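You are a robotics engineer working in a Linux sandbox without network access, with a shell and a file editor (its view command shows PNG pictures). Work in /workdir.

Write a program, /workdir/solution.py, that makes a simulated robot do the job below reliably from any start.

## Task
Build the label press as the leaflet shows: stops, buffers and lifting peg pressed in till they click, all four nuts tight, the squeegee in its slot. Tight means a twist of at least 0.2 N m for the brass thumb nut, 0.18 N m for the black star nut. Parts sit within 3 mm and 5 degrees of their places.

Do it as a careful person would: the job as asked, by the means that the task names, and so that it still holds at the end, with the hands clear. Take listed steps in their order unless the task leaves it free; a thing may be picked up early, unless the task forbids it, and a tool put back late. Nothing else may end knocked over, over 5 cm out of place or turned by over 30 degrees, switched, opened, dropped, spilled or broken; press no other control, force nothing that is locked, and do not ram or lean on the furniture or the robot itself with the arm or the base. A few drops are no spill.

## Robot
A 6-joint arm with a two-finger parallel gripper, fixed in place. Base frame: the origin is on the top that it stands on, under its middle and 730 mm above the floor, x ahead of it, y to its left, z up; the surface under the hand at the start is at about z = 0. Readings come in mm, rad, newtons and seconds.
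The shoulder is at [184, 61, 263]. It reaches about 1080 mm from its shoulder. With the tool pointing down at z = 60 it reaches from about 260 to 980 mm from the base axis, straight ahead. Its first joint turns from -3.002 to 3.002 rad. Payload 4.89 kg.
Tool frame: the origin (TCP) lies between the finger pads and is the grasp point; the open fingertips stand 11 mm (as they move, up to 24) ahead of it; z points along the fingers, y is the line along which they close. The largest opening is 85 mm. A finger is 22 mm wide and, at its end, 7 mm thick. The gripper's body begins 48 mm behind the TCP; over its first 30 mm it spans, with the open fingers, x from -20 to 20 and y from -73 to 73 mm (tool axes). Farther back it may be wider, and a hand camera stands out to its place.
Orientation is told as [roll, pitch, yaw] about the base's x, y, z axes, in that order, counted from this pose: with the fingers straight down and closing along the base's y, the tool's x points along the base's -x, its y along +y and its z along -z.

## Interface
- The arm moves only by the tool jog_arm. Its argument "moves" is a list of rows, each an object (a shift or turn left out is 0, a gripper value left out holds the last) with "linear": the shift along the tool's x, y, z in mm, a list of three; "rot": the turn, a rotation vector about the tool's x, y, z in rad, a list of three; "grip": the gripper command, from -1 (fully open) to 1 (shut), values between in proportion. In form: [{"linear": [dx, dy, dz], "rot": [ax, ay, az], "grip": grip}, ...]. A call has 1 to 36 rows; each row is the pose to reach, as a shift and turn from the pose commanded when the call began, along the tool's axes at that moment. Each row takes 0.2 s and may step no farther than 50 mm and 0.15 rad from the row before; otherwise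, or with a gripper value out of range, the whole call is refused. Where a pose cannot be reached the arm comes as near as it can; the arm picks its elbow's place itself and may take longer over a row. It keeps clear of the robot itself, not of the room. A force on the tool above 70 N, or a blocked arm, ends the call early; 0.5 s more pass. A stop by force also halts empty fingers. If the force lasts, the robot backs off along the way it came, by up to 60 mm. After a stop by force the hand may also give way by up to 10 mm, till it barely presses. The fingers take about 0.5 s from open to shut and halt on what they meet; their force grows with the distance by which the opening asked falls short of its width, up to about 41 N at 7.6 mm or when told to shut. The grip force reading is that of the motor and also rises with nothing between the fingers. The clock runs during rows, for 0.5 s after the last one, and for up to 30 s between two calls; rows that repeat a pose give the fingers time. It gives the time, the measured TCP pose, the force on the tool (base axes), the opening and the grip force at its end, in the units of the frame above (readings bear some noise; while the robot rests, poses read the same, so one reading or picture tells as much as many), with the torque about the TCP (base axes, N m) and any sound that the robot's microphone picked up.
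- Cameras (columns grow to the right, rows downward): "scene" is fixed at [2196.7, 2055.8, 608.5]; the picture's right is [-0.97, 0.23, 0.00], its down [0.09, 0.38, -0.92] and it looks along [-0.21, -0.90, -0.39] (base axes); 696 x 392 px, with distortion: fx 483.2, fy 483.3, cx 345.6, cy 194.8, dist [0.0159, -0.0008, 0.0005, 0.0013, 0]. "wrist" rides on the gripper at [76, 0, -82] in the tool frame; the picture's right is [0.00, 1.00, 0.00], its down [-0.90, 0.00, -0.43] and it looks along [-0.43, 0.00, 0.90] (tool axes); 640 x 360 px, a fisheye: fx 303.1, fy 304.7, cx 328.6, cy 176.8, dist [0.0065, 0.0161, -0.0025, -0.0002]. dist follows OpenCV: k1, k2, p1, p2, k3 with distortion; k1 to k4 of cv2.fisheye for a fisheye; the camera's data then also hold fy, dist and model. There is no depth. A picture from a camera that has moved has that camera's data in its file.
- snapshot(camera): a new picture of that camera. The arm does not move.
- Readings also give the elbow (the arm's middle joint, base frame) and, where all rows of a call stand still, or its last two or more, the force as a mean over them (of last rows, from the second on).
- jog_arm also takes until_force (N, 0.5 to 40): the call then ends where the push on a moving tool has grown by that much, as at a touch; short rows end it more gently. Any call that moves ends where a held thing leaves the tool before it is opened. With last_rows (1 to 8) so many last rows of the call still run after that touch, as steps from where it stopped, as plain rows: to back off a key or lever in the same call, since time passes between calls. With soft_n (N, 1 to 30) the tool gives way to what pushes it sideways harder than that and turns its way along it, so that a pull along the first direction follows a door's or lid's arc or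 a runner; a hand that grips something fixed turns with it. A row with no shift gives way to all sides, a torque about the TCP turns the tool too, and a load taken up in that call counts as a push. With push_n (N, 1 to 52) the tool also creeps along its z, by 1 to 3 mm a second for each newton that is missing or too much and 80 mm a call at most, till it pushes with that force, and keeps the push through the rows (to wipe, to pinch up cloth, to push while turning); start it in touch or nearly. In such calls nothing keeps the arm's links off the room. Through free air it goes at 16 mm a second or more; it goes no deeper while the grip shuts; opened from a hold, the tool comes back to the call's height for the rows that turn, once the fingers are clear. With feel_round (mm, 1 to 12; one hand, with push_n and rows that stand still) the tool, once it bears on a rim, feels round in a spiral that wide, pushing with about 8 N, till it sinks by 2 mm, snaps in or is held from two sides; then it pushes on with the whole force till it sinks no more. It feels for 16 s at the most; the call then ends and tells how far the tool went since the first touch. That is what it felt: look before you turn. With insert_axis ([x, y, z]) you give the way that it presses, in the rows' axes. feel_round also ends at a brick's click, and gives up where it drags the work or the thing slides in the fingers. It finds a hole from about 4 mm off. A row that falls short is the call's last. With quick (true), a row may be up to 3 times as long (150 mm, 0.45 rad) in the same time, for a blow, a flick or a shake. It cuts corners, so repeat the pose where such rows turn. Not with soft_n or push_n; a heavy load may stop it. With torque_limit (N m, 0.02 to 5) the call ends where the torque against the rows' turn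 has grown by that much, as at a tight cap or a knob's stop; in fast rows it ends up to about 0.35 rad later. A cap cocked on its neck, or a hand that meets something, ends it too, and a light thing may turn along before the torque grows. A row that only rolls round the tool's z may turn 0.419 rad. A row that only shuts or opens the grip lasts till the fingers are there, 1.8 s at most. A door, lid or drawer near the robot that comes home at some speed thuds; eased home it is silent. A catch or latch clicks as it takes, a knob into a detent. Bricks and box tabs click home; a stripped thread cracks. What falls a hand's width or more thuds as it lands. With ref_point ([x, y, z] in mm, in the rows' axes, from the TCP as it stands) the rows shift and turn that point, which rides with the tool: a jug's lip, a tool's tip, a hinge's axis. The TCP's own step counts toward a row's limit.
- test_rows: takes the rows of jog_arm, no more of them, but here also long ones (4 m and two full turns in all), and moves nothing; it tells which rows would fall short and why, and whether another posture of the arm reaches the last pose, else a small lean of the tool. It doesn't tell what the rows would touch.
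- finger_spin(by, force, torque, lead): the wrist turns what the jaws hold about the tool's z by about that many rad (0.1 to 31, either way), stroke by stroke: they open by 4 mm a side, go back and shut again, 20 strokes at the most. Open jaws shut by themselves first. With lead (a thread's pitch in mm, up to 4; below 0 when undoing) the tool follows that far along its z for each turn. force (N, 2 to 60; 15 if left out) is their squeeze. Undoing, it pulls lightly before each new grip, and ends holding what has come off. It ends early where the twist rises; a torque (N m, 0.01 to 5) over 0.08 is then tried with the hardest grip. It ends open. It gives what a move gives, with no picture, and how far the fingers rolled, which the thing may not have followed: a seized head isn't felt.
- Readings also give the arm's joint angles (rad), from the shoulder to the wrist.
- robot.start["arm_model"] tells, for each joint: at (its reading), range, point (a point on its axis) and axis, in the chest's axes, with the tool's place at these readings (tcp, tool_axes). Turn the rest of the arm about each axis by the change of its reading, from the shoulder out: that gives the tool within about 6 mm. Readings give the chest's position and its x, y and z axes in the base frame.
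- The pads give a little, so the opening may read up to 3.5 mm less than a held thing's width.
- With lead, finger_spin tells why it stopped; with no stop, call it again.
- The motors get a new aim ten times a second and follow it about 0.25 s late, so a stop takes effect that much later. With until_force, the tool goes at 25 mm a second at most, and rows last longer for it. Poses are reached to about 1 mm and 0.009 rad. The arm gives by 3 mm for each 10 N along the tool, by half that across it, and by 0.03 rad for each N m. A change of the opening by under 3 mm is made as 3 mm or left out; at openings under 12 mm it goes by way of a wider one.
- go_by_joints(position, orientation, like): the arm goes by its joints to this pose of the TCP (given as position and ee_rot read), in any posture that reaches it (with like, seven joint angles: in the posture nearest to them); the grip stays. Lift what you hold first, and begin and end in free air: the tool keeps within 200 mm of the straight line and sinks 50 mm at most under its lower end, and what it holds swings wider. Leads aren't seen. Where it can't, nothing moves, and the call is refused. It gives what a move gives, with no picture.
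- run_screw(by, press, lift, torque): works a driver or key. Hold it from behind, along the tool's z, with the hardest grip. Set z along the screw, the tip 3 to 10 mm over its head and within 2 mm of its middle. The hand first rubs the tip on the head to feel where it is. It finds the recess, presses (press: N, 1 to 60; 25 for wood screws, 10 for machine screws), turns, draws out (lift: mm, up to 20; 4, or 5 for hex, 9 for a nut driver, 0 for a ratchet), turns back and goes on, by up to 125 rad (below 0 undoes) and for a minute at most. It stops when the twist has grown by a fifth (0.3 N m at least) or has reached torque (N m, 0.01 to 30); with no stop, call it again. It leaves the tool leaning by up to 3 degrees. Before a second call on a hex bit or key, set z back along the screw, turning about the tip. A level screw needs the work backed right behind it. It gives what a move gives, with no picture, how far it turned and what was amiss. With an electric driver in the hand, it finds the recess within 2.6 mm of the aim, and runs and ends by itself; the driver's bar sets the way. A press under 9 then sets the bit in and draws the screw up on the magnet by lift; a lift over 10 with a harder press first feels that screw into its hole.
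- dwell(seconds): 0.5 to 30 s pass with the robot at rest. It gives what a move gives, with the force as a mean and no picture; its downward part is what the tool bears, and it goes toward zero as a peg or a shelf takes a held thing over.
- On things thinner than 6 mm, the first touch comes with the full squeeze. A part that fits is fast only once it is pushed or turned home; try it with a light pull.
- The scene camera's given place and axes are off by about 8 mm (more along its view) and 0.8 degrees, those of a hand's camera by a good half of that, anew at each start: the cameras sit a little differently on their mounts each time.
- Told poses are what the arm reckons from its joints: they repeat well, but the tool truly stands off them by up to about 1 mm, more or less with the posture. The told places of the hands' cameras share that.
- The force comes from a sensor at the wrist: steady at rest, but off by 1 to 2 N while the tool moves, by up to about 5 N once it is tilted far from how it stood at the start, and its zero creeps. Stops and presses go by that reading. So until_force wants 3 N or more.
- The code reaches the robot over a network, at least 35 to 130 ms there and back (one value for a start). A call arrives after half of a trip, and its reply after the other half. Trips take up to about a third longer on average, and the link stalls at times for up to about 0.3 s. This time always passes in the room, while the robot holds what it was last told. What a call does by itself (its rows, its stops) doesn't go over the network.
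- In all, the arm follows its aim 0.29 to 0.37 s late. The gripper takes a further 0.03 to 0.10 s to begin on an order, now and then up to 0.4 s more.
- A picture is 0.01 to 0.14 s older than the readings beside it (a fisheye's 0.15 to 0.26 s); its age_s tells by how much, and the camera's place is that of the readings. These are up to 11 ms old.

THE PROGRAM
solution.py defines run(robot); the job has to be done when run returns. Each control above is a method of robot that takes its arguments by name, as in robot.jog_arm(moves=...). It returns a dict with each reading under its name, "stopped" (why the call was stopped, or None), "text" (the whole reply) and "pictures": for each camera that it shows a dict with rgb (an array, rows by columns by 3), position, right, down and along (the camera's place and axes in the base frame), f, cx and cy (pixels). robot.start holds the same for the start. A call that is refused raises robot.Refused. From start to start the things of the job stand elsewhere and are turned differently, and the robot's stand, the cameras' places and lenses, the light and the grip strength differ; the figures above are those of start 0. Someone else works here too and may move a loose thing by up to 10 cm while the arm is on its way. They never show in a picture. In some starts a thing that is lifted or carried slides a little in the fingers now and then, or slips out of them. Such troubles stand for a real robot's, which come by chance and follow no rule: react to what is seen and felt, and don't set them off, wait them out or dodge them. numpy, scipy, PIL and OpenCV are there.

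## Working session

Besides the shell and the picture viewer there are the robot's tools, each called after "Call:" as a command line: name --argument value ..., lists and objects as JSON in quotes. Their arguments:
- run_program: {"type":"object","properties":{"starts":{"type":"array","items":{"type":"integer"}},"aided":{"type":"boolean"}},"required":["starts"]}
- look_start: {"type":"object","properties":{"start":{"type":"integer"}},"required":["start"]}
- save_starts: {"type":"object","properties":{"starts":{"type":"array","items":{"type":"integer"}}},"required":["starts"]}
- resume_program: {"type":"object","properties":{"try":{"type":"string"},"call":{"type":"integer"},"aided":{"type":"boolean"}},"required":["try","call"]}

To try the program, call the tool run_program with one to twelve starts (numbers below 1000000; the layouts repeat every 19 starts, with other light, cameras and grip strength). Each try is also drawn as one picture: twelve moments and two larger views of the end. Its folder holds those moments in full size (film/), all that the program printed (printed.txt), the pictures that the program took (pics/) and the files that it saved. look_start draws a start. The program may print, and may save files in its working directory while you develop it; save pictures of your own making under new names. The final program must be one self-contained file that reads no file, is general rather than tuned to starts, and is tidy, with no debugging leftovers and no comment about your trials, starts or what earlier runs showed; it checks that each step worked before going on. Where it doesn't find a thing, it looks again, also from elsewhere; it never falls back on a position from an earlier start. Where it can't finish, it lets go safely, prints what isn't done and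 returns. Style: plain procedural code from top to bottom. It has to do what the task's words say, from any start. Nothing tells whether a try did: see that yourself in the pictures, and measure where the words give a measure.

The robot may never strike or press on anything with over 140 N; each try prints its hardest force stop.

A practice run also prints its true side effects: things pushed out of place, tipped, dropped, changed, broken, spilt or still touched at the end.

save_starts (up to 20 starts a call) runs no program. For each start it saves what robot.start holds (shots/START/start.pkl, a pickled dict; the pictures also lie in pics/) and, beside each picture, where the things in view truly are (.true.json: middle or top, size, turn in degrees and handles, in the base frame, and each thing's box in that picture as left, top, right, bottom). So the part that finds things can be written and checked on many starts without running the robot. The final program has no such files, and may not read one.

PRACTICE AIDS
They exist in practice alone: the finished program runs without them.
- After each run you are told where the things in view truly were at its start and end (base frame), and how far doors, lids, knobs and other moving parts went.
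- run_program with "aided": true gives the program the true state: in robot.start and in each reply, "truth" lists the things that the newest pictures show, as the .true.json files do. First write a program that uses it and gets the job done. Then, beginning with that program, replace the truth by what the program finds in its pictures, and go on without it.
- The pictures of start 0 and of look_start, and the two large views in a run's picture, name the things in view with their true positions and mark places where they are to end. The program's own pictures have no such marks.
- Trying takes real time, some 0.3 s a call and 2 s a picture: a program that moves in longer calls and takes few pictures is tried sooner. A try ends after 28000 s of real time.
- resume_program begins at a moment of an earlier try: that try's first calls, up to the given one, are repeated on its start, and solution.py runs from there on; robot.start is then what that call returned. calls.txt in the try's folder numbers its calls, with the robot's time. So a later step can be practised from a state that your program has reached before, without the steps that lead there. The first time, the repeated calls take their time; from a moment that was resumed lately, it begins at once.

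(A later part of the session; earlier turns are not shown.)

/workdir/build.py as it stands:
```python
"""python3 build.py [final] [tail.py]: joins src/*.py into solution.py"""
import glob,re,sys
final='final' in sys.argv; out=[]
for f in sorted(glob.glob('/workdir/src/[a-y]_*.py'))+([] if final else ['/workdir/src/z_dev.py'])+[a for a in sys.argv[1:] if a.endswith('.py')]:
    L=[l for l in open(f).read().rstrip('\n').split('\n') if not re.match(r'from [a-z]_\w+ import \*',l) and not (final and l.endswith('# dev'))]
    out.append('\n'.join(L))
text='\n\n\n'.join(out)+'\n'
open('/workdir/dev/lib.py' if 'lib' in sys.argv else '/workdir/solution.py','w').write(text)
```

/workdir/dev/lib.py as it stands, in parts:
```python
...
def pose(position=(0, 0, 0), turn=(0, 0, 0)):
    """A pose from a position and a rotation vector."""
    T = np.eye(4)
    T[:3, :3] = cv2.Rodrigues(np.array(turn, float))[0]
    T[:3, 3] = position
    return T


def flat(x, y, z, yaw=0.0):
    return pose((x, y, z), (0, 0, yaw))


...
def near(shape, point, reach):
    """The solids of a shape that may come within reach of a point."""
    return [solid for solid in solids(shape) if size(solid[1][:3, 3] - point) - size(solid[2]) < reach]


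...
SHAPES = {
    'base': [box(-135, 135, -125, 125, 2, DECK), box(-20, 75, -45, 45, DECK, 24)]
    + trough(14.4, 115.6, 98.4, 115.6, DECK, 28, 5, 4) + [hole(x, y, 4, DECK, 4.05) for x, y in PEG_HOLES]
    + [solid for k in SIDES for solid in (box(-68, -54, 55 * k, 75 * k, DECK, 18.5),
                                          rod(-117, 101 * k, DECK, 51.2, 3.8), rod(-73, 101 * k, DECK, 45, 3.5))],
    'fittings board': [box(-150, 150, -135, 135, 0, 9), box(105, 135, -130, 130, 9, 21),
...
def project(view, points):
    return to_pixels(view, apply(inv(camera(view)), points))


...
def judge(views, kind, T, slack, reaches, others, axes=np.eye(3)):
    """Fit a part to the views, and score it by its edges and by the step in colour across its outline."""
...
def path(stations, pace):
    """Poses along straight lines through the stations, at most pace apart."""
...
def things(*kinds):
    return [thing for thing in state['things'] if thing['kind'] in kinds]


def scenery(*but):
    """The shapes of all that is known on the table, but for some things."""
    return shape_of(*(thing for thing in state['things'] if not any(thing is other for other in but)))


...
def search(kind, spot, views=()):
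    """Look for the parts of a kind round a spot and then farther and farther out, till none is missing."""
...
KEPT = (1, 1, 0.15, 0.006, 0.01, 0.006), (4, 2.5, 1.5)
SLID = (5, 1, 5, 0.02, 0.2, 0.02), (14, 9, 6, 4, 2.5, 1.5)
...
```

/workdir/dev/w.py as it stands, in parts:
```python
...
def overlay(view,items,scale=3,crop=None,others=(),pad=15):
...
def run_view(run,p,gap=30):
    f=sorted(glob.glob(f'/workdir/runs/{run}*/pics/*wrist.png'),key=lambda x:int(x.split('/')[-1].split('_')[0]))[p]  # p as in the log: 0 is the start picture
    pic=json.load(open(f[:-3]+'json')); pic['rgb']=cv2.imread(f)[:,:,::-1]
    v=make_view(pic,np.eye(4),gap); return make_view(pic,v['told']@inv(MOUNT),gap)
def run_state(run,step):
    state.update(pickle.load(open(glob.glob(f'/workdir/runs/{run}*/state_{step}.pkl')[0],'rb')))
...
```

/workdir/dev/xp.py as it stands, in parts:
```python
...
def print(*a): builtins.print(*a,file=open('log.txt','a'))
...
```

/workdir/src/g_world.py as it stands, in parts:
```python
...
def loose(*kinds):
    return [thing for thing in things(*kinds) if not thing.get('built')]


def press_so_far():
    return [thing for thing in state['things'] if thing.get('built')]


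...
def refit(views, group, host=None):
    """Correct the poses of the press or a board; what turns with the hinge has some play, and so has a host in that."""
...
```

```bash
cd /workdir; cat src/c_eye.py; cat dev/w.py; ls runs/063_start249/pics | sort -n | tr '\n' ' ' | cut -c1-1500; ls runs/063_start249
```

```text
from b_kinds import *
# ---------------------------------------------------------------- camera

MOUNT = pose((76.5, 0, -82.5), (0, -0.4467, 0)) @ flat(0, 0, 0, np.pi / 2)


def make_view(picture, tool_pose, gap):
    told = np.eye(4)
    told[:3, :3] = Rotation.from_matrix(np.c_[picture['right'], picture['down'], picture['along']]).as_matrix()
    told[:3, 3] = picture['position']
    return {'rgb': picture['rgb'].astype(np.float32), 'told': told, 'tool': tool_pose,
            'fingers': moved(finger_shape(gap) + HAND_BODY[:1], tool_pose),
            'lens': (picture['f'], picture['fy'], picture['cx'], picture['cy'], picture['dist'])}


def camera(view):
    return view['told'] @ state['mount_error']


def bend(k, angle):
    square = angle * angle
    return 1 + square * (k[0] + square * (k[1] + square * (k[2] + square * k[3])))


def to_pixels(view, q):
    """The pixels of points given in the camera's frame."""
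    fx, fy, cx, cy, k = view['lens']
    r = np.hypot(q[..., 0], q[..., 1]) + 1e-9
    angle = np.arctan2(r, q[..., 2])
    scale = angle * bend(k, angle) / r
    return np.stack([fx * scale * q[..., 0] + cx, fy * scale * q[..., 1] + cy], -1)


def project(view, points):
    return to_pixels(view, apply(inv(camera(view)), points))


def sight_lines(view, pixels):
    fx, fy, cx, cy, k = view['lens']
    x, y = (pixels[..., 0] - cx) / fx, (pixels[..., 1] - cy) / fy
    angle = r = np.hypot(x, y) + 1e-9
    for _ in range(6):
        angle = r / bend(k, angle)
    return np.stack([np.sin(angle) * x / r, np.sin(angle) * y / r, np.cos(angle)], -1) @ camera(view)[:3, :3].T


def sample(image, pixels, how=cv2.INTER_LINEAR):
    return cv2.remap(image, pixels.astype(np.float32), None, how, borderMode=cv2.BORDER_REPLICATE)


def in_picture(view, pixels):
    rows, columns = view['rgb'].shape[:2]
    u, v = pixels[..., 0], pixels[..., 1]
    return (u > 4) & (u < columns - 5) & (v > 4) & (v < rows - 5) & (size(pixels - view['lens'][2:4]) < 320)


# ---------------------------------------------------------------- measuring by edges

def solid_edges(solid, eye, pitch):
    """Points along a solid's edges, each with the edge's direction and the normals of the two faces at it."""
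    sort, place, half = solid
    eye = apply(inv(place), eye)

    def along(length):
        count = int(np.clip(2 * length / pitch, 2, 40))
        return (2 * np.arange(1, count + 1) / (count + 1) - 1) * length

    rows = []
    if 'box' in sort:
        for a, b, c in ((X, Y, Z), (Y, Z, X), (Z, X, Y)):
            t, i, j = grid(along(half @ a), (-1, 1), (-1, 1)).T[..., None]
            rows.append((t * a + (i * b + j * c) * half, a + 0 * t, i * b, j * c))
    else:
        count = int(np.clip(2 * np.pi * half[0] / pitch, 20, 48))
        angle, end = grid(np.arange(count) * 2 * np.pi / count, (-1, 1)).T[..., None]
        out = np.cos(angle) * X + np.sin(angle) * Y
        rows.append(((out + end * Z) * half, np.cross(Z, out), end * Z, out if 'rod' in sort else end * Z))
        if 'rod' in sort and size(eye[:2]) > 2 * half[0]:
            toward, cosine = unit(eye * (1, 1, 0)), half[0] / size(eye[:2])
            t, side = grid(along(half[2]), (-1, 1)).T[..., None]
            out = cosine * toward + side * np.sqrt(1 - cosine ** 2) * np.cross(Z, toward)
            rows.append((out * half + t * Z, Z + 0 * t, out + 0.2 * toward, out - 0.2 * toward))
    points, ways, first, second = (np.concatenate(column) for column in zip(*rows))
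    toward = unit(eye - points)
    faces = np.sort([(first * toward).sum(1), (second * toward).sum(1)], 0)
    keep = (faces[1] > 0) & ((faces[0] < 0) | (faces[0] > 0.08))
    if sort in ROUNDING:  # Only its outline shows.
        keep &= faces[0] < 0
        out = unit(np.cross(ways, toward))
        out *= np.sign(dot(out, first + second))[:, None]
        points = points + ROUNDING[sort] * (dot(first, second) < 0.5)[:, None] * (out - first - second)
    return apply(place, points[keep]), ways[keep] @ place[:3, :3].T


def visible_edges(view, shape, T, others=()):
    """The points on a shape's edges that a view shows, their pixels, the edges' normals there, and their worth."""
    eye = camera(view)[:3, 3]
    shape = moved(shape, T)
    rows = [solid_edges(solid, eye, size(eye - T[:3, 3]) / 90) for solid in shape]
    points, ways = (np.concatenate(column) for column in zip(*rows))
    owner = np.repeat(np.arange(len(shape)), [len(row[0]) for row in rows])
    pixels = project(view, points)
    steps = project(view, points + 0.5 * ways) - pixels
    keep = in_picture(view, pixels) & (size(steps) > 0.12)
    points, pixels, steps, owner = points[keep], pixels[keep], steps[keep], owner[keep]
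    is_hole = np.array([solid[0] == 'hole' for solid in shape])
    toward = unit(eye - points)
    covers = blocked(shape, points + 1.5 * toward * is_hole[owner, None], eye, 0.3)
    covers[owner, np.arange(len(owner))] = False
    keep = ~covers[~is_hole].any(0) & ~blocked(view['fingers'], points, eye, 1.2).any(0)
    if others:
        keep &= ~blocked(solids(others), points + 2.5 * toward, eye, 0.6).any(0)
    worth = 1 / np.sqrt(np.bincount(owner[keep]) + 10)[owner[keep]]
    return apply(inv(T), points[keep]), pixels[keep], unit(steps[keep, ::-1] * (1, -1)), worth


def find_edges(view, pixels, normals, reach):
    """For each pixel, the offset along its normal to the likeliest edge, and that edge's strength."""
    steps = np.arange(-reach - 2, reach + 2.01, 0.5)
    across = normals[:, None, ::-1] * (1, -1)
    line = pixels[:, None] + steps[:, None] * normals[:, None]
    profile = sum(sample(view['rgb'], line + side * across, cv2.INTER_CUBIC) for side in (-1, 0, 1)) / 3
    slope = size(profile[:, 3:] + profile[:, 2:-1] - profile[:, 1:-2] - profile[:, :-3]) / 2
    steps = steps[1:-4] + 0.75
    left, peak, right = slope[:, :-2], slope[:, 1:-1], slope[:, 2:]
    score = np.where((peak >= left) & (peak > right), np.sqrt(peak) * np.exp(-(steps / reach) ** 2), 0)
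    at = np.arange(len(score)), score.argmax(1)
    between = 0.5 * (left[at] - right[at]) / np.minimum(left[at] - 2 * peak[at] + right[at], -1e-6)
    return steps[at[1]] + 0.5 * np.clip(between, -1, 1), np.where(score[at] > 0, peak[at], 0)


def fit(views, shape, T, slack, others=(), reaches=(4, 2.5, 1.5), axes=np.eye(3), calibrate=False):
    """Move a shape till its edges lie on those in the views; gives its pose and the share of edges found.

    The slack tells how far it may shift along and turn about each of the axes. With calibrate, the camera's seat
    on its mount is corrected too."""
    first, to_axes = T, np.eye(12)
    to_axes[:3, :3] = to_axes[3:6, 3:6] = axes.T @ T[:3, :3]
    stiffness = to_axes.T / np.square(np.r_[slack, [10] * 3 + [0.015] * 3 if calibrate else [1e-6] * 6]) @ to_axes
    for reach in reaches:
        rows, misses, worths, total = [], [], [], 0
        for view in views:
            points, pixels, normals, worth = visible_edges(view, shape, T, others)
            if len(points) == 0:
                continue
            miss, strength = find_edges(view, pixels, normals, reach)
            seen = inv(camera(view)) @ T
            q = apply(seen, points)
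            pull = np.stack([((to_pixels(view, q + 0.01 * e) - pixels) * normals).sum(1) * 100 for e in (X, Y, Z)], 1)
            own = pull @ seen[:3, :3]
            rows.append(np.c_[own, np.cross(points, own), -pull, -np.cross(q, pull)][strength > 7])
            misses.append(miss[strength > 7])
            worths.append(worth[strength > 7])
            total += worth.sum()
        if total < 2.5:
            return first, 0.0
        J, miss = np.concatenate(rows), np.concatenate(misses)
        gone = inv(first) @ T
        gone, step = np.r_[gone[:3, 3], turn_of(gone), np.zeros(6)], np.zeros(12)
        for width in (0.8, 0.6, 0.45, 0.3, 0.25, 0.25):
            weighted = J.T / (1 + ((miss - J @ step) / (width * reach)) ** 2) ** 2
            step = np.linalg.solve(weighted @ J + stiffness, weighted @ miss - stiffness @ gone)
        T = T @ pose(step[:3], step[3:6])
        if calibrate:
            state['mount_error'] = state['mount_error'] @ pose(step[6:9], step[9:])
    return T, float(np.concatenate(worths) @ (np.abs(miss - J @ step) < 0.8) / total)
import sys,glob; sys.path.insert(0,'/workdir/dev')
import subprocess; subprocess.run('cd /workdir; python3 build.py lib',shell=True) if 'nobuild' not in sys.argv else None
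from lib import *
from mont import mont
def load(n,pat='02[0-4]'):
    V,state['mount_error'],state['white'],state['things']=pickle.load(open(sorted(glob.glob(f'/workdir/runs/{pat}_start{n}/survey.pkl'))[-1],'rb')); return fat(V)
def overlay(view,items,scale=3,crop=None,others=(),pad=15):
    im=cv2.resize(np.clip(view['rgb'],0,255).astype(np.uint8)[:,:,::-1],None,fx=scale,fy=scale,interpolation=cv2.INTER_CUBIC).copy()
    allp=[np.zeros((0,2))]
    for shape,T in items:
        p,px,n,_=visible_edges(view,shape,T,others); allp.append(px)
        for q in px: cv2.circle(im,(int(round((q[0]+.5)*scale-.5)),int(round((q[1]+.5)*scale-.5))),1 if scale>2 else 0,(0,255,0),-1)
    if crop:
        a=np.concatenate(allp)
        if len(a)==0: return im[:10,:10]
        x0,y0=np.maximum(a.min(0)-pad,0).astype(int); x1,y1=(a.max(0)+pad).astype(int)
        im=im[y0*scale:y1*scale,x0*scale:x1*scale]
    return im
import json
def run_view(run,p,gap=30):
    f=sorted(glob.glob(f'/workdir/runs/{run}*/pics/*wrist.png'),key=lambda x:int(x.split('/')[-1].split('_')[0]))[p]  # p as in the log: 0 is the start picture
    pic=json.load(open(f[:-3]+'json')); pic['rgb']=cv2.imread(f)[:,:,::-1]
    v=make_view(pic,np.eye(4),gap); return make_view(pic,v['told']@inv(MOUNT),gap)
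def run_state(run,step):
    state.update(pickle.load(open(glob.glob(f'/workdir/runs/{run}*/state_{step}.pkl')[0],'rb')))
def world(n):
    V=load(n); state['mount_error'],state['things']=pickle.load(open(f'/workdir/dev/world_{n}.pkl','rb'))
    state['table']=find_table(V[:4],things('base','fittings board','screen board')); return V
000_scene.json 000_scene.png 000_wrist.json 000_wrist.png 004_wrist.json 004_wrist.png 006_wrist.json 006_wrist.png 009_wrist.json 009_wrist.png 011_wrist.json 011_wrist.png 014_wrist.json 014_wrist.png 016_wrist.json 016_wrist.png 019_wrist.json 019_wrist.png 021_wrist.json 021_wrist.png 024_wrist.json 024_wrist.png 026_wrist.json 026_wrist.png 029_wrist.json 029_wrist.png 032_wrist.json 032_wrist.png 034_wrist.json 034_wrist.png 036_wrist.json 036_wrist.png 039_wrist.json 039_wrist.png 041_wrist.json 041_wrist.png 043_wrist.json 043_wrist.png 046_wrist.json 046_wrist.png 049_wrist.json 049_wrist.png 051_wrist.json 051_wrist.png 053_wrist.json 053_wrist.png 056_wrist.json 056_wrist.png 058_wrist.json 058_wrist.png 060_wrist.json 060_wrist.png 062_wrist.json 062_wrist.png 065_wrist.json 065_wrist.png 070_wrist.json 070_wrist.png 082_wrist.json 082_wrist.png 088_wrist.json 088_wrist.png 096_wrist.json 096_wrist.png 102_wrist.json 102_wrist.png 129_wrist.json 129_wrist.png 140_wrist.json 140_wrist.png 146_wrist.json 146_wrist.png 154_wrist.json 154_wrist.png 160_wrist.json 160_wrist.png 178_wrist.json 178_wrist.png 189_wrist.json 189_wrist.png 194_wrist.json 194_wrist.png 202_wrist.json 202_wrist.png 207_wrist.json 207_wrist.png 213_wrist.json 213_wrist.png 220_wrist.json 220_wrist.png 227_wrist.json 227_wrist.png 231_wrist.json 231_wrist.png 233_wrist.json 233_wrist.png 235_wrist.json 235_wrist.png 237_wrist.json 237_wrist.png 239_wrist.json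 239_wrist.png 242_wrist.json 242_wr
calls.txt
film
film.png
log.txt
pics
printed.txt
solution.py
state_0.pkl
state_1.pkl
state_2.pkl
```

```bash
cd /workdir; cat src/d_find.py
```

```text
from c_eye import *
# ---------------------------------------------------------------- finding by colour

# For each colour: its hue and the spread of that in degrees, and the saturations at which it begins and ends.
HUES = {'red': (-2, 13, 0.42, 2), 'orange': (21, 12, 0.53, 2), 'tan': (26, 9, 0.45, 0.66), 'brown': (25, 22, 0.18, 0.5),
        'yellow': (52, 18, 0.25, 4), 'green': (158, 35, 0.13, 2), 'blue': (220, 22, 0.33, 2),
        'purple': (270, 30, 0.2, 2), 'coloured': (0, 400, 0.1, 2)}
LEVEL = np.array([20, 20, 0.01, 1e-4, 1e-4, 0.2])
FREE = np.array([6, 6, 6, 0.15, 0.15, 0.15])
SURE = 0.32


def ramp(value, zero, one):
    return np.clip((value - zero) / (one - zero), 0, 1)


def balance_white(views):
    """Take the table top, which fills most of an overview, as grey."""
    rgb = np.concatenate([view['rgb'][:200:4, ::4].reshape(-1, 3) for view in views])
    rgb = rgb[(rgb.min(1) > 0.4 * np.median(rgb)) & (rgb.max(1) < 245)]
    tints = rgb / rgb.mean(1, keepdims=True)
    state['white'] = np.median(tints[size(tints - np.median(tints, 0)) < 0.12], 0)


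def likeness(view, colour):
    """For each pixel, from 0 to 1, how much it is of a colour."""
    if 'hsv' not in view:
        rgb = cv2.GaussianBlur(view['rgb'], (0, 0), 0.7) / state['white'] / np.median(view['rgb'])
        view['hsv'] = cv2.split(cv2.cvtColor(rgb.astype(np.float32), cv2.COLOR_RGB2HSV))
    if colour not in view:
        hue, saturation, value = view['hsv']
        if colour == 'dark':
            view[colour] = ramp(value, 1.05, 0.7) * ramp(saturation * (value + 0.15), 0.17, 0.09)
        elif colour == 'light':
            view[colour] = ramp(value, 0.4, 2.0) * ramp(saturation, 0.28, 0.16)
        else:
            centre, spread, least, most = HUES[colour]
            if colour == 'yellow':
                saturation = saturation * (1 + 2 * ramp(value, 1.8, 2.3))  # Brass turns pale where it gleams.
            view[colour] = ramp(np.abs((hue - centre + 180) % 360 - 180), spread, 0.6 * spread)
            view[colour] *= ramp(np.minimum(saturation - least, most - saturation), -0.05, 0.05)
            if colour == 'tan':
                view[colour] *= ramp(value, 0.3, 0.9)
    return view[colour]


def blank(image, view, shape, margin):
    """Clear the pixels of an image at which a view shows a shape."""
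    for solid in solids(shape):
        outline = cv2.convexHull(project(view, hull(solid)).astype(np.int32))
        cv2.fillConvexPoly(image, outline, 0)
        cv2.polylines(image, [outline], True, 0, margin)


def seen_at(view, points):
    """The pixels of points, and for each a weight that is high where the view is free, near and steep."""
    if 'free' not in view:
        rows, columns = view['rgb'].shape[:2]
        view['free'] = in_picture(view, grid(range(rows), range(columns))[:, ::-1]).reshape(rows, -1).astype(np.float32)
        blank(view['free'], view, view['fingers'], 9)
    pixels, lines = project(view, points).astype(np.float32), camera(view)[:3, 3] - points
    return pixels, sample(view['free'], pixels) * lines[..., 2] ** 4 / (lines * lines).sum(-1) ** 3 * 1e6


def colour_at(views, sights, colour):
    total = sum(sample(likeness(view, colour), pixels) * weight for view, (pixels, weight) in zip(views, sights))
    return (total / (sum(weight for _, weight in sights) + 1e-3)).astype(np.float32)


def marks(kind):
    return MARKS.get(kind) or (PARTS[kind][1], solids(SHAPES[kind]), [s for s in SHAPES[kind] if s[0] == 'hole'])


def outline_from_above(kind, rest, pitch):
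    """A pattern that is positive where a thing shows its colour and negative round it, and the height of that top."""
    _, marked, bare = marks(kind)
    marked, bare = moved(marked, rest), [solid for solid in moved(bare, rest) if abs(solid[1][2, 2]) > 0.7]
    rim = max(4.0, 3 * pitch)
    count = int((size(corners(marked)[:, :2]).max() + rim) / pitch) + 1
    steps = (np.arange(-3 * count - 1, 3 * count + 2)) * pitch / 3
    points = grid(steps, steps, [-100])
    inside = blocked(marked, points, 1e5 * Z).any(0)
    if bare:
        inside &= ~blocked(bare, points, 1e5 * Z).any(0)
    inside = inside.reshape(len(steps), -1)
    around = ~inside & (cv2.distanceTransform(np.uint8(~inside), cv2.DIST_L2, 3) * pitch / 3 < rim)
    pattern = cv2.resize(np.float32(inside / inside.mean() - around / around.mean()), None, None, 1 / 3, 1 / 3, cv2.INTER_AREA)
    z = hull(marked[0])[:, 2]
    return pattern / pattern.size, z[z >= z.mean() - 0.1].mean()


def guesses(views, kind, centre, reach, levels, count, known, plans):
    """The poses round a point at which the colours best suit a kind of thing, each with its contrast."""
    span = size(corners(marks(kind)[1])[:, :2]).max()
    pitch = 1.5 if span < 70 else 2.5 if span < 120 else 5.0
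    xs, ys = (np.arange(-r, r + 1, pitch) + c for c, r in zip(centre, np.add(reach, 0.0)))
    found = []

    def clear(plan, points):
        cv2.fillConvexPoly(plan, cv2.convexHull(np.int32((points[:, 1::-1] - (ys[0], xs[0])) / pitch + 0.5)), 0)

    for rest in rests(kind):
        pattern, top = outline_from_above(kind, rest, pitch)
        turns = 1 if kind in ROUND and abs(rest[2, 2]) > 0.9 else int(np.clip(span / pitch / 2, 4, 16)) * 4
        half = np.abs(pattern - pattern[::-1, ::-1]).sum() < 0.05 and turns > 1
        yaws = np.arange(turns // 2 if half else turns) * 2 * np.pi / turns
        peak, choice = np.zeros((len(xs), len(ys))), np.zeros((len(xs), len(ys), 2))
        for level in levels[:2] if kind == 'squeegee' else levels:
            key = pitch, round((level + top) / 4) * 4
            if key not in plans:
                plans[key] = [seen_at(view, grid(xs, ys, key[1:]).reshape(len(xs), -1, 3)) for view in views]
            plan = colour_at(views, plans[key], marks(kind)[0])
            for points in map(hull, solids(known)):
                if points[:, 2].min() - 4 < level + top < points[:, 2].max() + 3:
                    clear(plan, points)
            for yaw in yaws if plan.max() > 0.25 else ():
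                turn = cv2.getRotationMatrix2D(((len(pattern) - 1) / 2,) * 2, np.degrees(yaw), 1)
                contrast = cv2.filter2D(plan, -1, cv2.warpAffine(pattern, turn, pattern.shape))
                choice[contrast > peak] = level, yaw
                peak = np.maximum(peak, contrast)
        peak[peak < cv2.dilate(peak, np.ones((7, 7)))] = 0
        for _ in range(count):
            i, j = np.unravel_index(peak.argmax(), peak.shape)
            if peak[i, j] < 0.15:
                break
            level, yaw = choice[i, j]
            T = flat(xs[i], ys[j], level, yaw) @ rest
            points = corners(moved(SHAPES[kind], T))
            pivot = points.min(0) + points.max(0)
            one_sided = kind in PEGS + ('screen', 'hinge bar') and turns > 1 or kind not in PARTS
            found += [(U, peak[i, j]) for U in (T, flat(*pivot[:2], 0, np.pi) @ T)[:1 + one_sided]]
            clear(peak, points)
    return found


def find_fixture(views, kind, centre, reach, others=()):
    """The base or one of the boards, as a thing with a pose and a score; a poor fit is tried again from round about."""
    def fitted(T, odds):
        T, share = fit(views, SHAPES[kind], T, LEVEL, others, (14, 9, 6, 4, 2.5, 2))
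        return {'kind': kind, 'pose': T, 'score': share * odds, 'odds': odds}

    found, plans = [{'score': 0}], {}
    for left_out in ((), others) if others else ((),):
        for T, contrast in guesses(views, kind, centre, reach, (0,), 3, left_out, plans):
            found += [fitted(T @ flat(0, 0, 0, quarter), min(contrast / 0.3, 1)) for quarter in (0, np.pi / 2)]
    for thing in sorted(found, key=lambda thing: -thing['score'])[:3]:
        if thing['score'] > 0.2 and best(found)['score'] < 0.65:
            found += [fitted(thing['pose'] @ flat(x, y, 0, yaw), thing['odds'])
                      for x, y, yaw in grid((-30, 0, 30), (-30, 0, 30), np.arange(4) * np.pi / 2)]
    return best(found)


def find_leaflet(views):
    """The leaflet, by its three rows of five drawings."""
    columns = np.arange(-160, 161, 80)
    drawn = grid([0], np.r_[columns - 20, columns + 20], (40, 127, 215))
    plain = np.r_[grid([0], columns - 14, (3, 168, 257, 285)), grid([0], (-206, 206), (40, 127, 215))]
    places = grid(np.arange(60, 400, 7), np.arange(-800, 0, 9), np.arange(-0.5, 0.5, 0.05))
    scores = []
    for part in np.array_split(places, 8):
        x, y, z = apply(LEAFLET_LEAN, np.r_[drawn, plain]).T
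        cos, sin = np.cos(part[:, 2:]), np.sin(part[:, 2:])
        points = np.stack([part[:, :1] + cos * x - sin * y, part[:, 1:2] + sin * x + cos * y, z + 0 * cos], -1)
        sights = [seen_at(view, points) for view in views]
        coloured, light = colour_at(views, sights, 'coloured'), colour_at(views, sights, 'light')
        scores.append(coloured[:, :len(drawn)].mean(1) + (light - coloured)[:, len(drawn):].mean(1))
    x, y, yaw = places[np.concatenate(scores).argmax()]
    T, share = fit(views, SHAPES['leaflet'], flat(x, y, 0, yaw), LEVEL, reaches=(10, 6, 4, 2.5))
    return {'kind': 'leaflet', 'pose': T, 'score': share}


def find_table(views, fixtures):
    """The pose of the table top, by its edges; the base and the boards stand in a row along its middle."""
    offsets = {'base': 0, 'fittings board': 300, 'screen board': -300}
    spot = np.median([thing['pose'][:2, 3] - (0, offsets[thing['kind']]) for thing in fixtures], 0)
    return fit(views, TABLE, flat(*spot, 0), (30, 30, 0.01, 1e-4, 1e-4, 0.01), shape_of(*fixtures), (20, 14, 9, 6, 4, 2.5))[0]


def inside_table(point):
    """How far a point lies inside the table's edge."""
    _, place, half = TABLE[0]
    return (half - np.abs(apply(inv(state['table'] @ place), point)))[:2].min() if 'table' in state else np.inf


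def heights(shape, points):
    """The height of the highest surface of a shape, or of the table, over each point."""
    shape = solids(shape)
    if not shape:
        return np.zeros(len(points))
    tops = np.array([hull(solid)[:, 2].max() for solid in shape])
    return (blocked(shape, points * (1, 1, 0), points.mean(0) + 1e5 * Z) * tops[:, None]).max(0)


def judge(views, kind, T, slack, reaches, others, axes=np.eye(3)):
    """Fit a part to the views, and score it by its edges and by the step in colour across its outline."""
    T, share = fit(views, SHAPES[kind], T, slack, others, reaches, axes)
    colour, marked, _ = marks(kind)
    values, inside = [np.zeros(2)], [np.array([True, False])]
    for view in views:
        _, pixels, normals, _ = visible_edges(view, marked, T, others)
        if len(pixels):
            probes, eye = np.r_[pixels + 2.5 * normals, pixels - 2.5 * normals], camera(view)[:3, 3]
            values.append(sample(likeness(view, colour), probes[None])[0])
            inside.append(blocked(moved(marked, T), eye + 2000 * sight_lines(view, probes), eye).any(0))
    values, inside = np.concatenate(values), np.concatenate(inside)
    contrast = max(values[inside].mean() - values[~inside].mean(), 0)
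    return {'kind': kind, 'pose': T, 'score': share * np.sqrt(contrast), 'share': share, 'contrast': contrast}


def best(found):
    return max(found, key=lambda thing: thing['score'])


def nearest_views(views, point, count=4):
    weights = [seen_at(view, point[None, None])[1].item() for view in views]
    return [views[i] for i in np.argsort(weights)[::-1][:count] if weights[i] > 0]


def inside_of(kind, T):
    """Points spread through a part, from its middle out; a peg's shank is left out."""
    ends = corners(SHAPES[kind])
    return np.linspace(middle({'kind': kind, 'pose': T}), apply(T, ends[ends[:, 2] >= 0]), 9)[:-1].reshape(-1, 3)


def overlaps(thing, shape):
    return np.mean(distances(shape, inside_of(thing['kind'], thing['pose'])).min(0) < 0) > 0.12


def weigh_up(views, kind, T, known):
    """Fit a part as resting squarely on each surface under it, and then as propped up at a slant."""
    points = inside_of(kind, T)
    views, others = nearest_views(views, points[0]), near(known, points[0], 160)
    reaches, slides = ((10, 7, 5, 3, 2, 1.5), (0, -8, 8)) if kind == 'squeegee' else ((5, 3, 2, 1.5), (0,))
    starts = [shifted(T, (*slide * T[:2, 0], level - bottom(kind, T)))
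              for level in np.unique(heights(others, points).round())[:4] for slide in slides]
    found = max((judge(views, kind, start, LEVEL, reaches, others) for start in starts),
                key=lambda thing: thing['score'] - overlaps(thing, others) - 0.002 * thing['pose'][2, 3])
    if kind not in ROUND + ('squeegee',) or abs(T[2, 2]) < 0.9 or kind in PEGS and T[2, 2] > 0.9:
        slanted = judge(views, kind, found['pose'], FREE, (7, 5, 4, 3, 2, 1.5) if kind == 'strip' else (3, 2, 1.5), others)
        if slanted['score'] > found['score'] + 0.06:
            found = dict(slanted, score=slanted['score'] - 0.06)
    if kind in PEGS and T[2, 2] > 0.9:  # A peg stands upright only in a hole.
        holes = np.array([place[:2, 3] for sort, place, _ in known if sort == 'hole'])
        odds = 1 if size(holes - found['pose'][:2, 3]).min() < 4.5 else 0.6
    else:
        odds = 1 if T[2, 2] > 0.9 or kind in PEGS and abs(T[2, 2]) < 0.1 else 0.85
    return dict(found, score=found['score'] * odds)


def find_parts(views, wanted, centre, reach, known):
    """The loose parts round a point, other than the known things; wanted tells how many of each kind are sought."""
    tops = heights(shape_of(*known), grid(*(np.arange(c - r, c + r, 12) for c, r in zip(centre, reach)), [0]))
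    levels, taken, plans = np.unique(np.round(tops[tops < 50] / 9)) * 9, [], {}
    state['all'] = []  # dev
    for colour in ('purple', 'orange', 'blue', 'red', 'yellow', 'dark', 'light', 'tan'):
        kinds = [kind for kind in wanted if wanted[kind] > 0 and PARTS[kind][1] == colour]
        shape, count = shape_of(*known, *taken), sum(wanted[kind] for kind in kinds) + 3
        alike = [thing for thing in known + taken if thing['kind'] in PARTS and PARTS[thing['kind']][1] in (colour, 'orange')]
        for view in views if kinds else ():
            blank(likeness(view, colour), view, shape_of(*alike), 3)
        found = [weigh_up(views, kind, T, shape) for kind in kinds
                 for T, _ in guesses(views, kind, centre, reach, levels, count, shape, plans)]
        state['all'] += found  # dev
        for thing in sorted(found, key=lambda thing: -thing['score']):
            left = wanted[thing['kind']] - sum(other['kind'] == thing['kind'] for other in taken)
            is_possible = inside_table(middle(thing)) > 0 and not overlaps(thing, shape_of(*known, *taken))
            if thing['score'] > SURE and left and is_possible:
                taken.append(thing)
    return taken
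```

```bash
cd /workdir; python3 build.py lib; cat src/g_world.py; cat > dev/t1.py <<'E'
import sys; sys.argv.append('nobuild'); sys.path.insert(0,'/workdir/dev')
from w import *
run_state('063_start249',2)
v=run_view('063_start249',43,13.9)
print(v['tool'][:3,3])
base=things('base')[0]
refit([v],press_so_far())
stop=[t for t in loose('stop')][0]
goal=base['pose']@pose((30,-53,14))
print(goal[:3,3])
T=flat(437.2+0.53,-371.3+0.56,36.7,0)
others=near(scenery(stop),T[:3,3],160); axes=v['tool'][:3,:3]
ims=[]
for lim in (KEPT,SLID):
    r=judge([v],'stop',T,*lim,others,axes); print(r['pose'][:3,3],r['share'],r['contrast'])
    c=project(v,T[:3,3][None])[0].astype(int)
    im=overlay(v,[(SHAPES['stop'],r['pose'])],8)
    ims.append(im[(c[1]-40)*8:(c[1]+40)*8,(c[0]-40)*8:(c[0]+40)*8])
cv2.imwrite('/workdir/dev/v.png',np.hstack(ims))
E
python3 dev/t1.py
```

```text
from f_move import *
# ---------------------------------------------------------------- looking round

BENCH = np.array([430.0, -400]), np.array([330.0, 600])
LARGE = ('hinge bar', 'screen', 'strip', 'squeegee')
SMALL = tuple(kind for kind in PARTS if kind not in LARGE)

# For each board: the parts that it holds, its place along the table, and over what reach and from how high to look.
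BOARDS = {'fittings board': (SMALL, 300, (195, 185), 240), 'screen board': (LARGE, -300, (250, 280), 270)}


def loose(*kinds):
    return [thing for thing in things(*kinds) if not thing.get('built')]


def press_so_far():
    return [thing for thing in state['things'] if thing.get('built')]


def forget(gone):
    state['things'] = [thing for thing in state['things'] if not any(thing is other for other in gone)]


def look_over(centre, reach, height, yaw=0.0):
    """Views that show each point of an area from two places or more."""
    rows, columns = np.maximum(np.round(2 * np.array(reach) / height / (0.62, 0.8)), (1, 2))
    views = []
    for i in np.arange(1, 2 * rows, 2) / rows - 1:
        for j in (np.arange(1, 2 * columns, 2) / columns - 1)[::-1 if len(views) // columns % 2 else 1]:
            x = centre[0] + i * reach[0]
            eye = x, centre[1] + j * max(reach[1], 110), height
            views.append(look_from(eye, (x, centre[1] + 0.7 * j * reach[1], 20), yaw))
    return views


def renew_parts(views, centre, reach, kinds):
    """Replace what is known of the loose parts in an area by what the views show."""
    forget([thing for thing in loose(*kinds) if all(np.abs(middle(thing)[:2] - centre) < np.subtract(reach, 12))])
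    wanted = {kind: PARTS[kind][0] - len(things(kind)) for kind in kinds}
    state['things'] += find_parts(views, wanted, centre, reach, state['things'])


def renew_board(views, name, centre, reach):
    known = things(name)
    forget(known)
    for board in known:
        board['pose'], board['score'] = fit(views, SHAPES[name], board['pose'], LEVEL, scenery(), (6, 4, 2.5, 2))
    board = best(known + [find_fixture(views, name, centre, reach, scenery())])
    if board['score'] > 0.35:
        state['things'].append(board)


def survey_board(name, yaw=0.0):
    """Look over a board, and find it and the parts on and round it."""
    kinds, offset, reach, height = BOARDS[name]
    centre = apply(state['table'], (0, offset, 0))[:2]
    views = look_over(centre, reach, height, yaw)
    renew_board(views, name, centre, (280, 280))
    renew_parts(views, centre, np.add(reach, 20), kinds)
    for thing in things(name): note('  board', describe(thing))  # dev


def fit_together(views, group, fitted, T, slack, reaches=(6, 4, 2.5, 1.5)):
    """Move a group of things as one, by the edges of some of them; tells whether they are where they were."""
    others = near(scenery(*fitted), T[:3, 3], 250)
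    found, share = fit(views, moved(shape_of(*fitted), inv(T)), T, slack, others, reaches)
    note('   refit', fitted[0]['kind'], len(fitted), (inv(T) @ found)[:3, 3], turn_of(inv(T) @ found) * 1000, share)  # dev
    for thing in group if share > 0.4 else ():
        thing['pose'] = found @ inv(T) @ thing['pose']
    return share > 0.4


def refit(views, group, host=None):
    """Correct the poses of the press or a board; what turns with the hinge has some play, and so has a host in that."""
    T, hinged = group[0]['pose'], [thing for thing in group if thing['kind'] in HINGED]
    fixed = [thing for thing in group if thing['kind'] not in HINGED]
    if not any(fit_together(views, group, fitted, flat(*T[:2, 3], 0, yaw_of(T)), (4, 4, 0.4, 0.002, 0.002, 0.03))
               for fitted in (fixed, group)):
        return False
    pivot, play = group[0]['pose'] @ flat(-64, 0, 0), (0.4, 2, 0.02, 1e-4, 1e-4, 0.008)
    if len(hinged) > 1:
        fit_together(views, hinged, hinged, pivot, play, (11, 7, 4, 2.5, 1.5))
    for thing in hinged:
        if thing is host or len(hinged) == 1:
            fit_together(views, [thing], [thing], pivot, play)
    return True


def check_fixture(group):
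    """Look where the press or a board stands, and find it again if it has been moved."""
    were = [thing['pose'] for thing in group]
    views = look_over(were[0][:2, 3], (150, 150), 330)
    if refit(views, group):
        return
    for found in (find_fixture(views, group[0]['kind'], were[0][:2, 3], (320, 320)).get('pose', were[0]), were[0]):
        for thing, was in zip(group, were):
            thing['pose'] = found @ inv(were[0]) @ was
        if refit(views, group):
            return


def search(kind, spot, views=()):
    """Look for the parts of a kind round a spot and then farther and farther out, till none is missing."""
    kinds = [other for other in PARTS if PARTS[other][1] == PARTS[kind][1]]
    span = span_of(kind)
    tiles = apply(state['table'], grid((-120, 90), np.arange(-480, 481, 240), [0]))[:, :2]
    tiles = tiles[np.argsort(size(tiles - spot[:2]))]
    for centre, reach in [(spot[:2], span + 45), (spot[:2], span + 150)] + [(tile, span + 140) for tile in tiles]:
        views = views or look_over(centre, (reach, reach), np.clip(2.3 * reach, 175, 250 + 0.6 * span))
        renew_parts(views, centre, (reach, reach), kinds)
        note('   search', kind, centre, reach, [describe(thing) for thing in loose(*kinds)])  # dev
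        if len(things(kind)) == PARTS[kind][0]:
            return
        views = ()


def find_base(views):
    """Find the base, and calibrate the camera on it from all round."""
    base = find_fixture(views, 'base', *BENCH)
    if base['score'] < 0.2:
        base = find_fixture(look_over(*BENCH, 400), 'base', *BENCH)
    if base['score'] < 0.2:
        raise Mishap('the base is not to be seen')
    centre = base['pose'][:3, 3]
    stands = ((0, 0, 260, 0), (90, 0, 270, 0), (0, -90, 260, -1.6), (0, 70, 280, -1.6), (-50, 0, 300, -3),
              (90, 0, 260, -3), (0, 60, 280, 1.2))
    close = [look_from(centre + stand[:3], centre, stand[3]) for stand in stands]
    for _ in range(3):
        base['pose'], share = fit(views + close, SHAPES['base'], base['pose'], LEVEL,
                                  reaches=(22, 22, 16, 12, 9, 7, 5, 3, 2, 1.5), calibrate=True)
        note('base', base['pose'][:3, 3], yaw_of(base['pose']), share, state['mount_error'][:3, 3], turn_of(state['mount_error']) * 1000)  # dev
        if share > 0.72:
            break
    if share < 0.55:
        raise Mishap('the base could not be measured')
    return dict(base, built=True)


def survey():
    """Find the leaflet, the base, the two boards and the parts on them."""
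    go(shifted(tool(), (390 - tool()[2, 3]) * Z), rest=0)
    overview = []
    for eye, point in [((400, y, 480), (400, y, 0)) for y in (-750, -420, -90)] + [((480, -420, 480), (200, -420, 60))]:
        go(aimed(np.array(eye, float), np.array(point, float), 0))
        overview.append(look())
    balance_white(overview)
    state['things'] = [find_leaflet(overview)]
    state['things'] = [find_base(overview), find_leaflet(overview)]
    renew_parts(overview, *BENCH, ['screen'])
    for name in BOARDS:
        renew_board(overview, name, *BENCH)
    state['table'] = find_table(overview, things('base', *BOARDS))
    for name in BOARDS:
        survey_board(name)
    for kinds, offset, _, _ in BOARDS.values():
        for kind in kinds:
            if len(things(kind)) < PARTS[kind][0]:
                search(kind, apply(state['table'], (0, offset, 0)))
    for thing in state['things']: note(describe(thing))  # dev
[ 436.98 -360.94   64.23]
[   0s c147 p36]    refit base 3 [-0.53 -0.55  0.03] [0.4  0.11 2.9 ] 0.79
[ 438.05 -371.58   14.28]
[ 438.16 -371.13   36.71] 0.4269789845743625 0.6470992044527449
[ 438.81 -373.09   35.19] 0.7428200232259311 0.7030375972710347
```

View /workdir/dev/v.png

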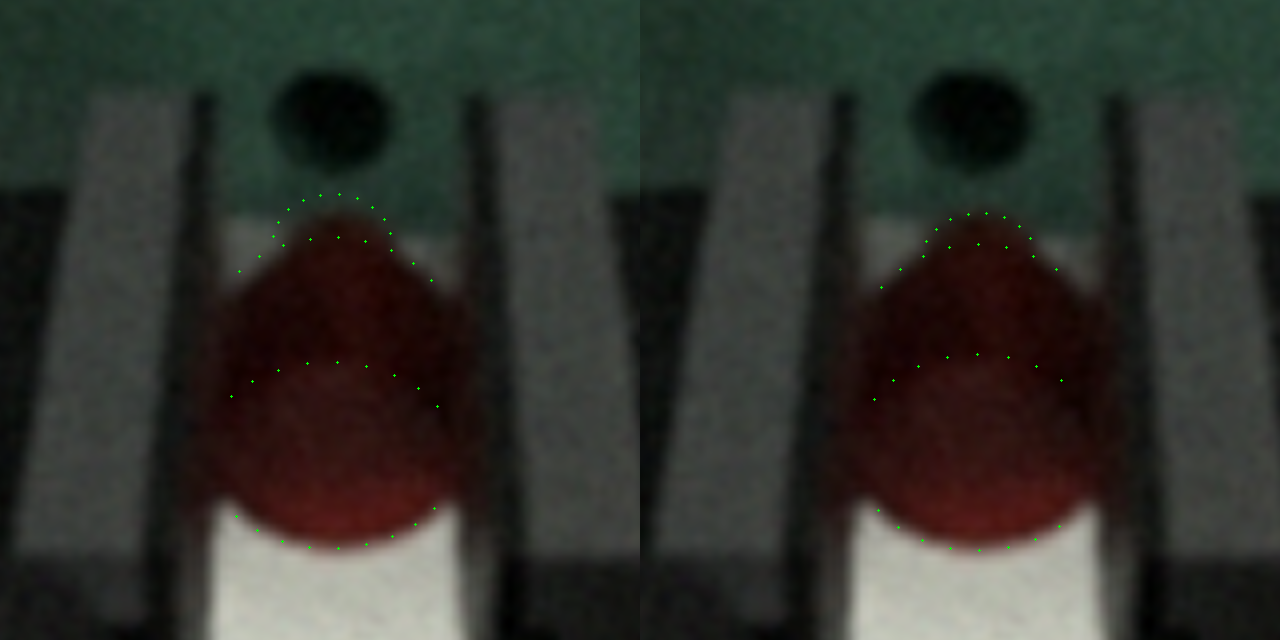

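```bash
cd /workdir; cat src/a_geo.py | sed -n 1,169p; cat > dev/t2.py <<'E'
import sys; sys.argv.append('nobuild'); sys.path.insert(0,'/workdir/dev')
from w import *
import re
ims=[]
for run in ['063_start249','063_start212','063_start215','063_start216','063_start217','063_start226','062_start213','062_start214','062_start218','062_start221','062_start228','062_start230']:
    L=open(f'/workdir/runs/{run}/log.txt').read().split('\n')
    step=0
    for i,l in enumerate(L):
        m=re.search(r"STEP (\d+)",l)
        if m: step=int(m[1])
        m=re.search(r"p(\d+)\]   plan (stop|buffer|lifting peg) \[([^\]]*)\] yaw (-?\d+) tilt 90",l)
        if m and 'measure' in L[i+1]:
            p=int(re.search(r"p(\d+)\]",L[i+1])[1])
            run_state(run,step)
            v=run_view(run,p,20)
            c=np.array([float(x) for x in m[3].split()])
            q=project(v,c[None])[0].astype(int)
            if min(q)<35: continue
            im=np.clip(v['rgb'][q[1]-35:q[1]+35,q[0]-35:q[0]+35,::-1]/255,0,1)**0.7*255
            ims.append((m[2],cv2.resize(im.astype(np.uint8),None,fx=3,fy=3,interpolation=cv2.INTER_CUBIC)))
sel=[]
for k in ('stop','buffer','lifting peg'):
    a=[im for kk,im in ims if kk==k]; print(k,len(a)); a=a[::max(len(a)//6,1)][:6]
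    while len(a)<6: a.append(np.zeros((210,210,3),np.uint8))
    sel.append(np.hstack(a))
cv2.imwrite('/workdir/dev/v.png',np.vstack(sel))
E
python3 dev/t2.py
```

```text
"""Build the label press with one arm, guided by the wrist camera and the force sensor.

Lengths are in mm, angles in rad, poses are 4 x 4 matrices in the robot's base frame. Things are found by their
colour and outline, measured by fitting their edges, and gripped in a way that leaves the hand and the arm clear
both where a part is taken and where it goes.
"""
import functools

import cv2
import numpy as np
from numpy.linalg import inv
from scipy.spatial.transform import Rotation

X, Y, Z = np.eye(3)
state = {'mount_error': np.eye(4), 'white': np.ones(3), 'margin': 0}


# ---------------------------------------------------------------- poses

def pose(position=(0, 0, 0), turn=(0, 0, 0)):
    """A pose from a position and a rotation vector."""
    T = np.eye(4)
    T[:3, :3] = cv2.Rodrigues(np.array(turn, float))[0]
    T[:3, 3] = position
    return T


def flat(x, y, z, yaw=0.0):
    return pose((x, y, z), (0, 0, yaw))


def shifted(T, shift):
    return pose(shift) @ T


def apply(T, points):
    return np.asarray(points, float) @ T[:3, :3].T + T[:3, 3]


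def turn_of(T):
    return Rotation.from_matrix(T[:3, :3]).as_rotvec()


def yaw_of(T):
    return float(np.arctan2(T[1, 0], T[0, 0]))


def wrap(angle):
    return (angle + np.pi) % (2 * np.pi) - np.pi


def size(v):
    return np.linalg.norm(v, axis=-1)


def dot(a, b):
    return (a * b).sum(-1)


def unit(v):
    return v / (size(v)[..., None] + 1e-12)


def swing(a, b):
    """The shortest turn that takes the direction a to the direction b."""
    axis = np.cross(a, b)
    return unit(axis) * np.arctan2(size(axis), a @ b)


def grid(*axes):
    return np.stack(np.meshgrid(*axes, indexing='ij'), -1).reshape(-1, len(axes)).astype(float)


# ---------------------------------------------------------------- shapes: lists of (sort, pose, half sizes)

def box(x0, x1, y0, y1, z0, z1, sort='box'):
    return sort, pose(((x0 + x1) / 2, (y0 + y1) / 2, (z0 + z1) / 2)), np.abs([x1 - x0, y1 - y0, z1 - z0]) / 2


def rod(x, y, z0, z1, radius, sort='rod'):
    return sort, pose((x, y, (z0 + z1) / 2)), np.array([radius, radius, (z1 - z0) / 2])


def hole(x, y, z0, z1, radius):
    return rod(x, y, z0, z1, radius, 'hole')


def moved(shape, T):
    return [(sort, T @ place, half) for sort, place, half in shape]


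def solids(shape):
    return [solid for solid in shape if solid[0] != 'hole']


def unpack(shape):
    sorts, places, halves = zip(*shape)
    places = np.array(places)
    return np.array(['box' not in sort for sort in sorts]), places[:, None, :3, 3], places[:, :3, :3], np.array(halves)[:, None]


def distances(shape, points):
    """For each solid and point, their distance; it is below zero inside the solid."""
    if not solids(shape):
        return np.full((1, len(points)), 1e3)
    is_round, middles, axes, halves = unpack(solids(shape))
    p = np.abs((points - middles) @ axes)
    p[is_round, :, 0] = np.hypot(p[is_round, :, 0], p[is_round, :, 1])
    p[is_round, :, 1] = 0
    p -= halves
    return size(np.maximum(p, 0)) + np.minimum(p.max(-1), 0)


def near(shape, point, reach):
    """The solids of a shape that may come within reach of a point."""
    return [solid for solid in solids(shape) if size(solid[1][:3, 3] - point) - size(solid[2]) < reach]


def blocked(shape, points, eye, grow=0.0):
    """For each solid and point, whether the solid lies between the point and the eye."""
    is_round, middles, axes, halves = unpack(shape)
    start, step = (points - middles) @ axes, (eye - points) @ axes + 1e-9
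    a, b = (-halves - grow - start) / step, (halves + grow - start) / step
    enter, leave = np.minimum(a, b).max(-1), np.maximum(a, b).min(-1)
    p, q = start[is_round, :, :2], step[is_round, :, :2]
    qq, pq = (q * q).sum(-1), (p * q).sum(-1)
    root = np.sqrt(np.maximum(pq * pq - qq * ((p * p).sum(-1) - (halves[is_round, :, 0] + grow) ** 2), 0))
    enter[is_round] = np.maximum(enter[is_round], (-pq - root) / qq)
    leave[is_round] = np.minimum(leave[is_round], (-pq + root) / qq)
    return (enter < leave) & (leave > 0) & (enter < 1)


def hull(solid):
    """The corners of a box, or points round the two rims of a rod."""
    sort, place, half = solid
    if 'box' in sort:
        return apply(place, grid((-1, 1), (-1, 1), (-1, 1)) * half)
    angle, end = grid(np.arange(16) * np.pi / 8, (-1, 1)).T
    return apply(place, np.c_[np.cos(angle), np.sin(angle), end] * half)


def corners(shape):
    return np.concatenate([hull(solid) for solid in solids(shape)])


def skin(shape, pitch):
    """Points on the faces of a shape's boxes."""
    points = []
    for _, place, half in shape:
        cloud = grid(*(np.linspace(-1, 1, int(np.ceil(2 * h / pitch)) + 1) for h in half))
        points.append(apply(place, cloud[np.abs(cloud).max(1) == 1] * half))
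    return np.concatenate(points)


def fingertip(gap):
    """How far the fingertips stand ahead of the TCP at an opening."""
    return float(np.interp(gap, [0, 17, 30, 43, 64, 85], [24.0, 24.1, 23.5, 21.9, 18.0, 11.0]))


def finger_shape(gap):
    """The two fingers in the tool's frame: first their ends, then the links behind them."""
    tip, h = fingertip(gap), gap / 2
    links = ((11, h, h + 7.5, 40, 0), (9, h + 4, h + 14, 60, 18), (14, h + 2, h + 27, 65, 34),
             (19, max(h - 8, min(h, 7)), h + 32, 70, 44))
    return [box(-half, half, side * inner, side * outer, tip - back, tip - front)
            for half, inner, outer, back, front in links for side in (-1, 1)]


HAND_BODY = [box(-21, 21, -73, 73, -80, -46), box(-39, 39, -45, 45, -145, -76), box(39, 96, -25, 25, -125, -68)]
stop 55
buffer 14
lifting peg 2
```

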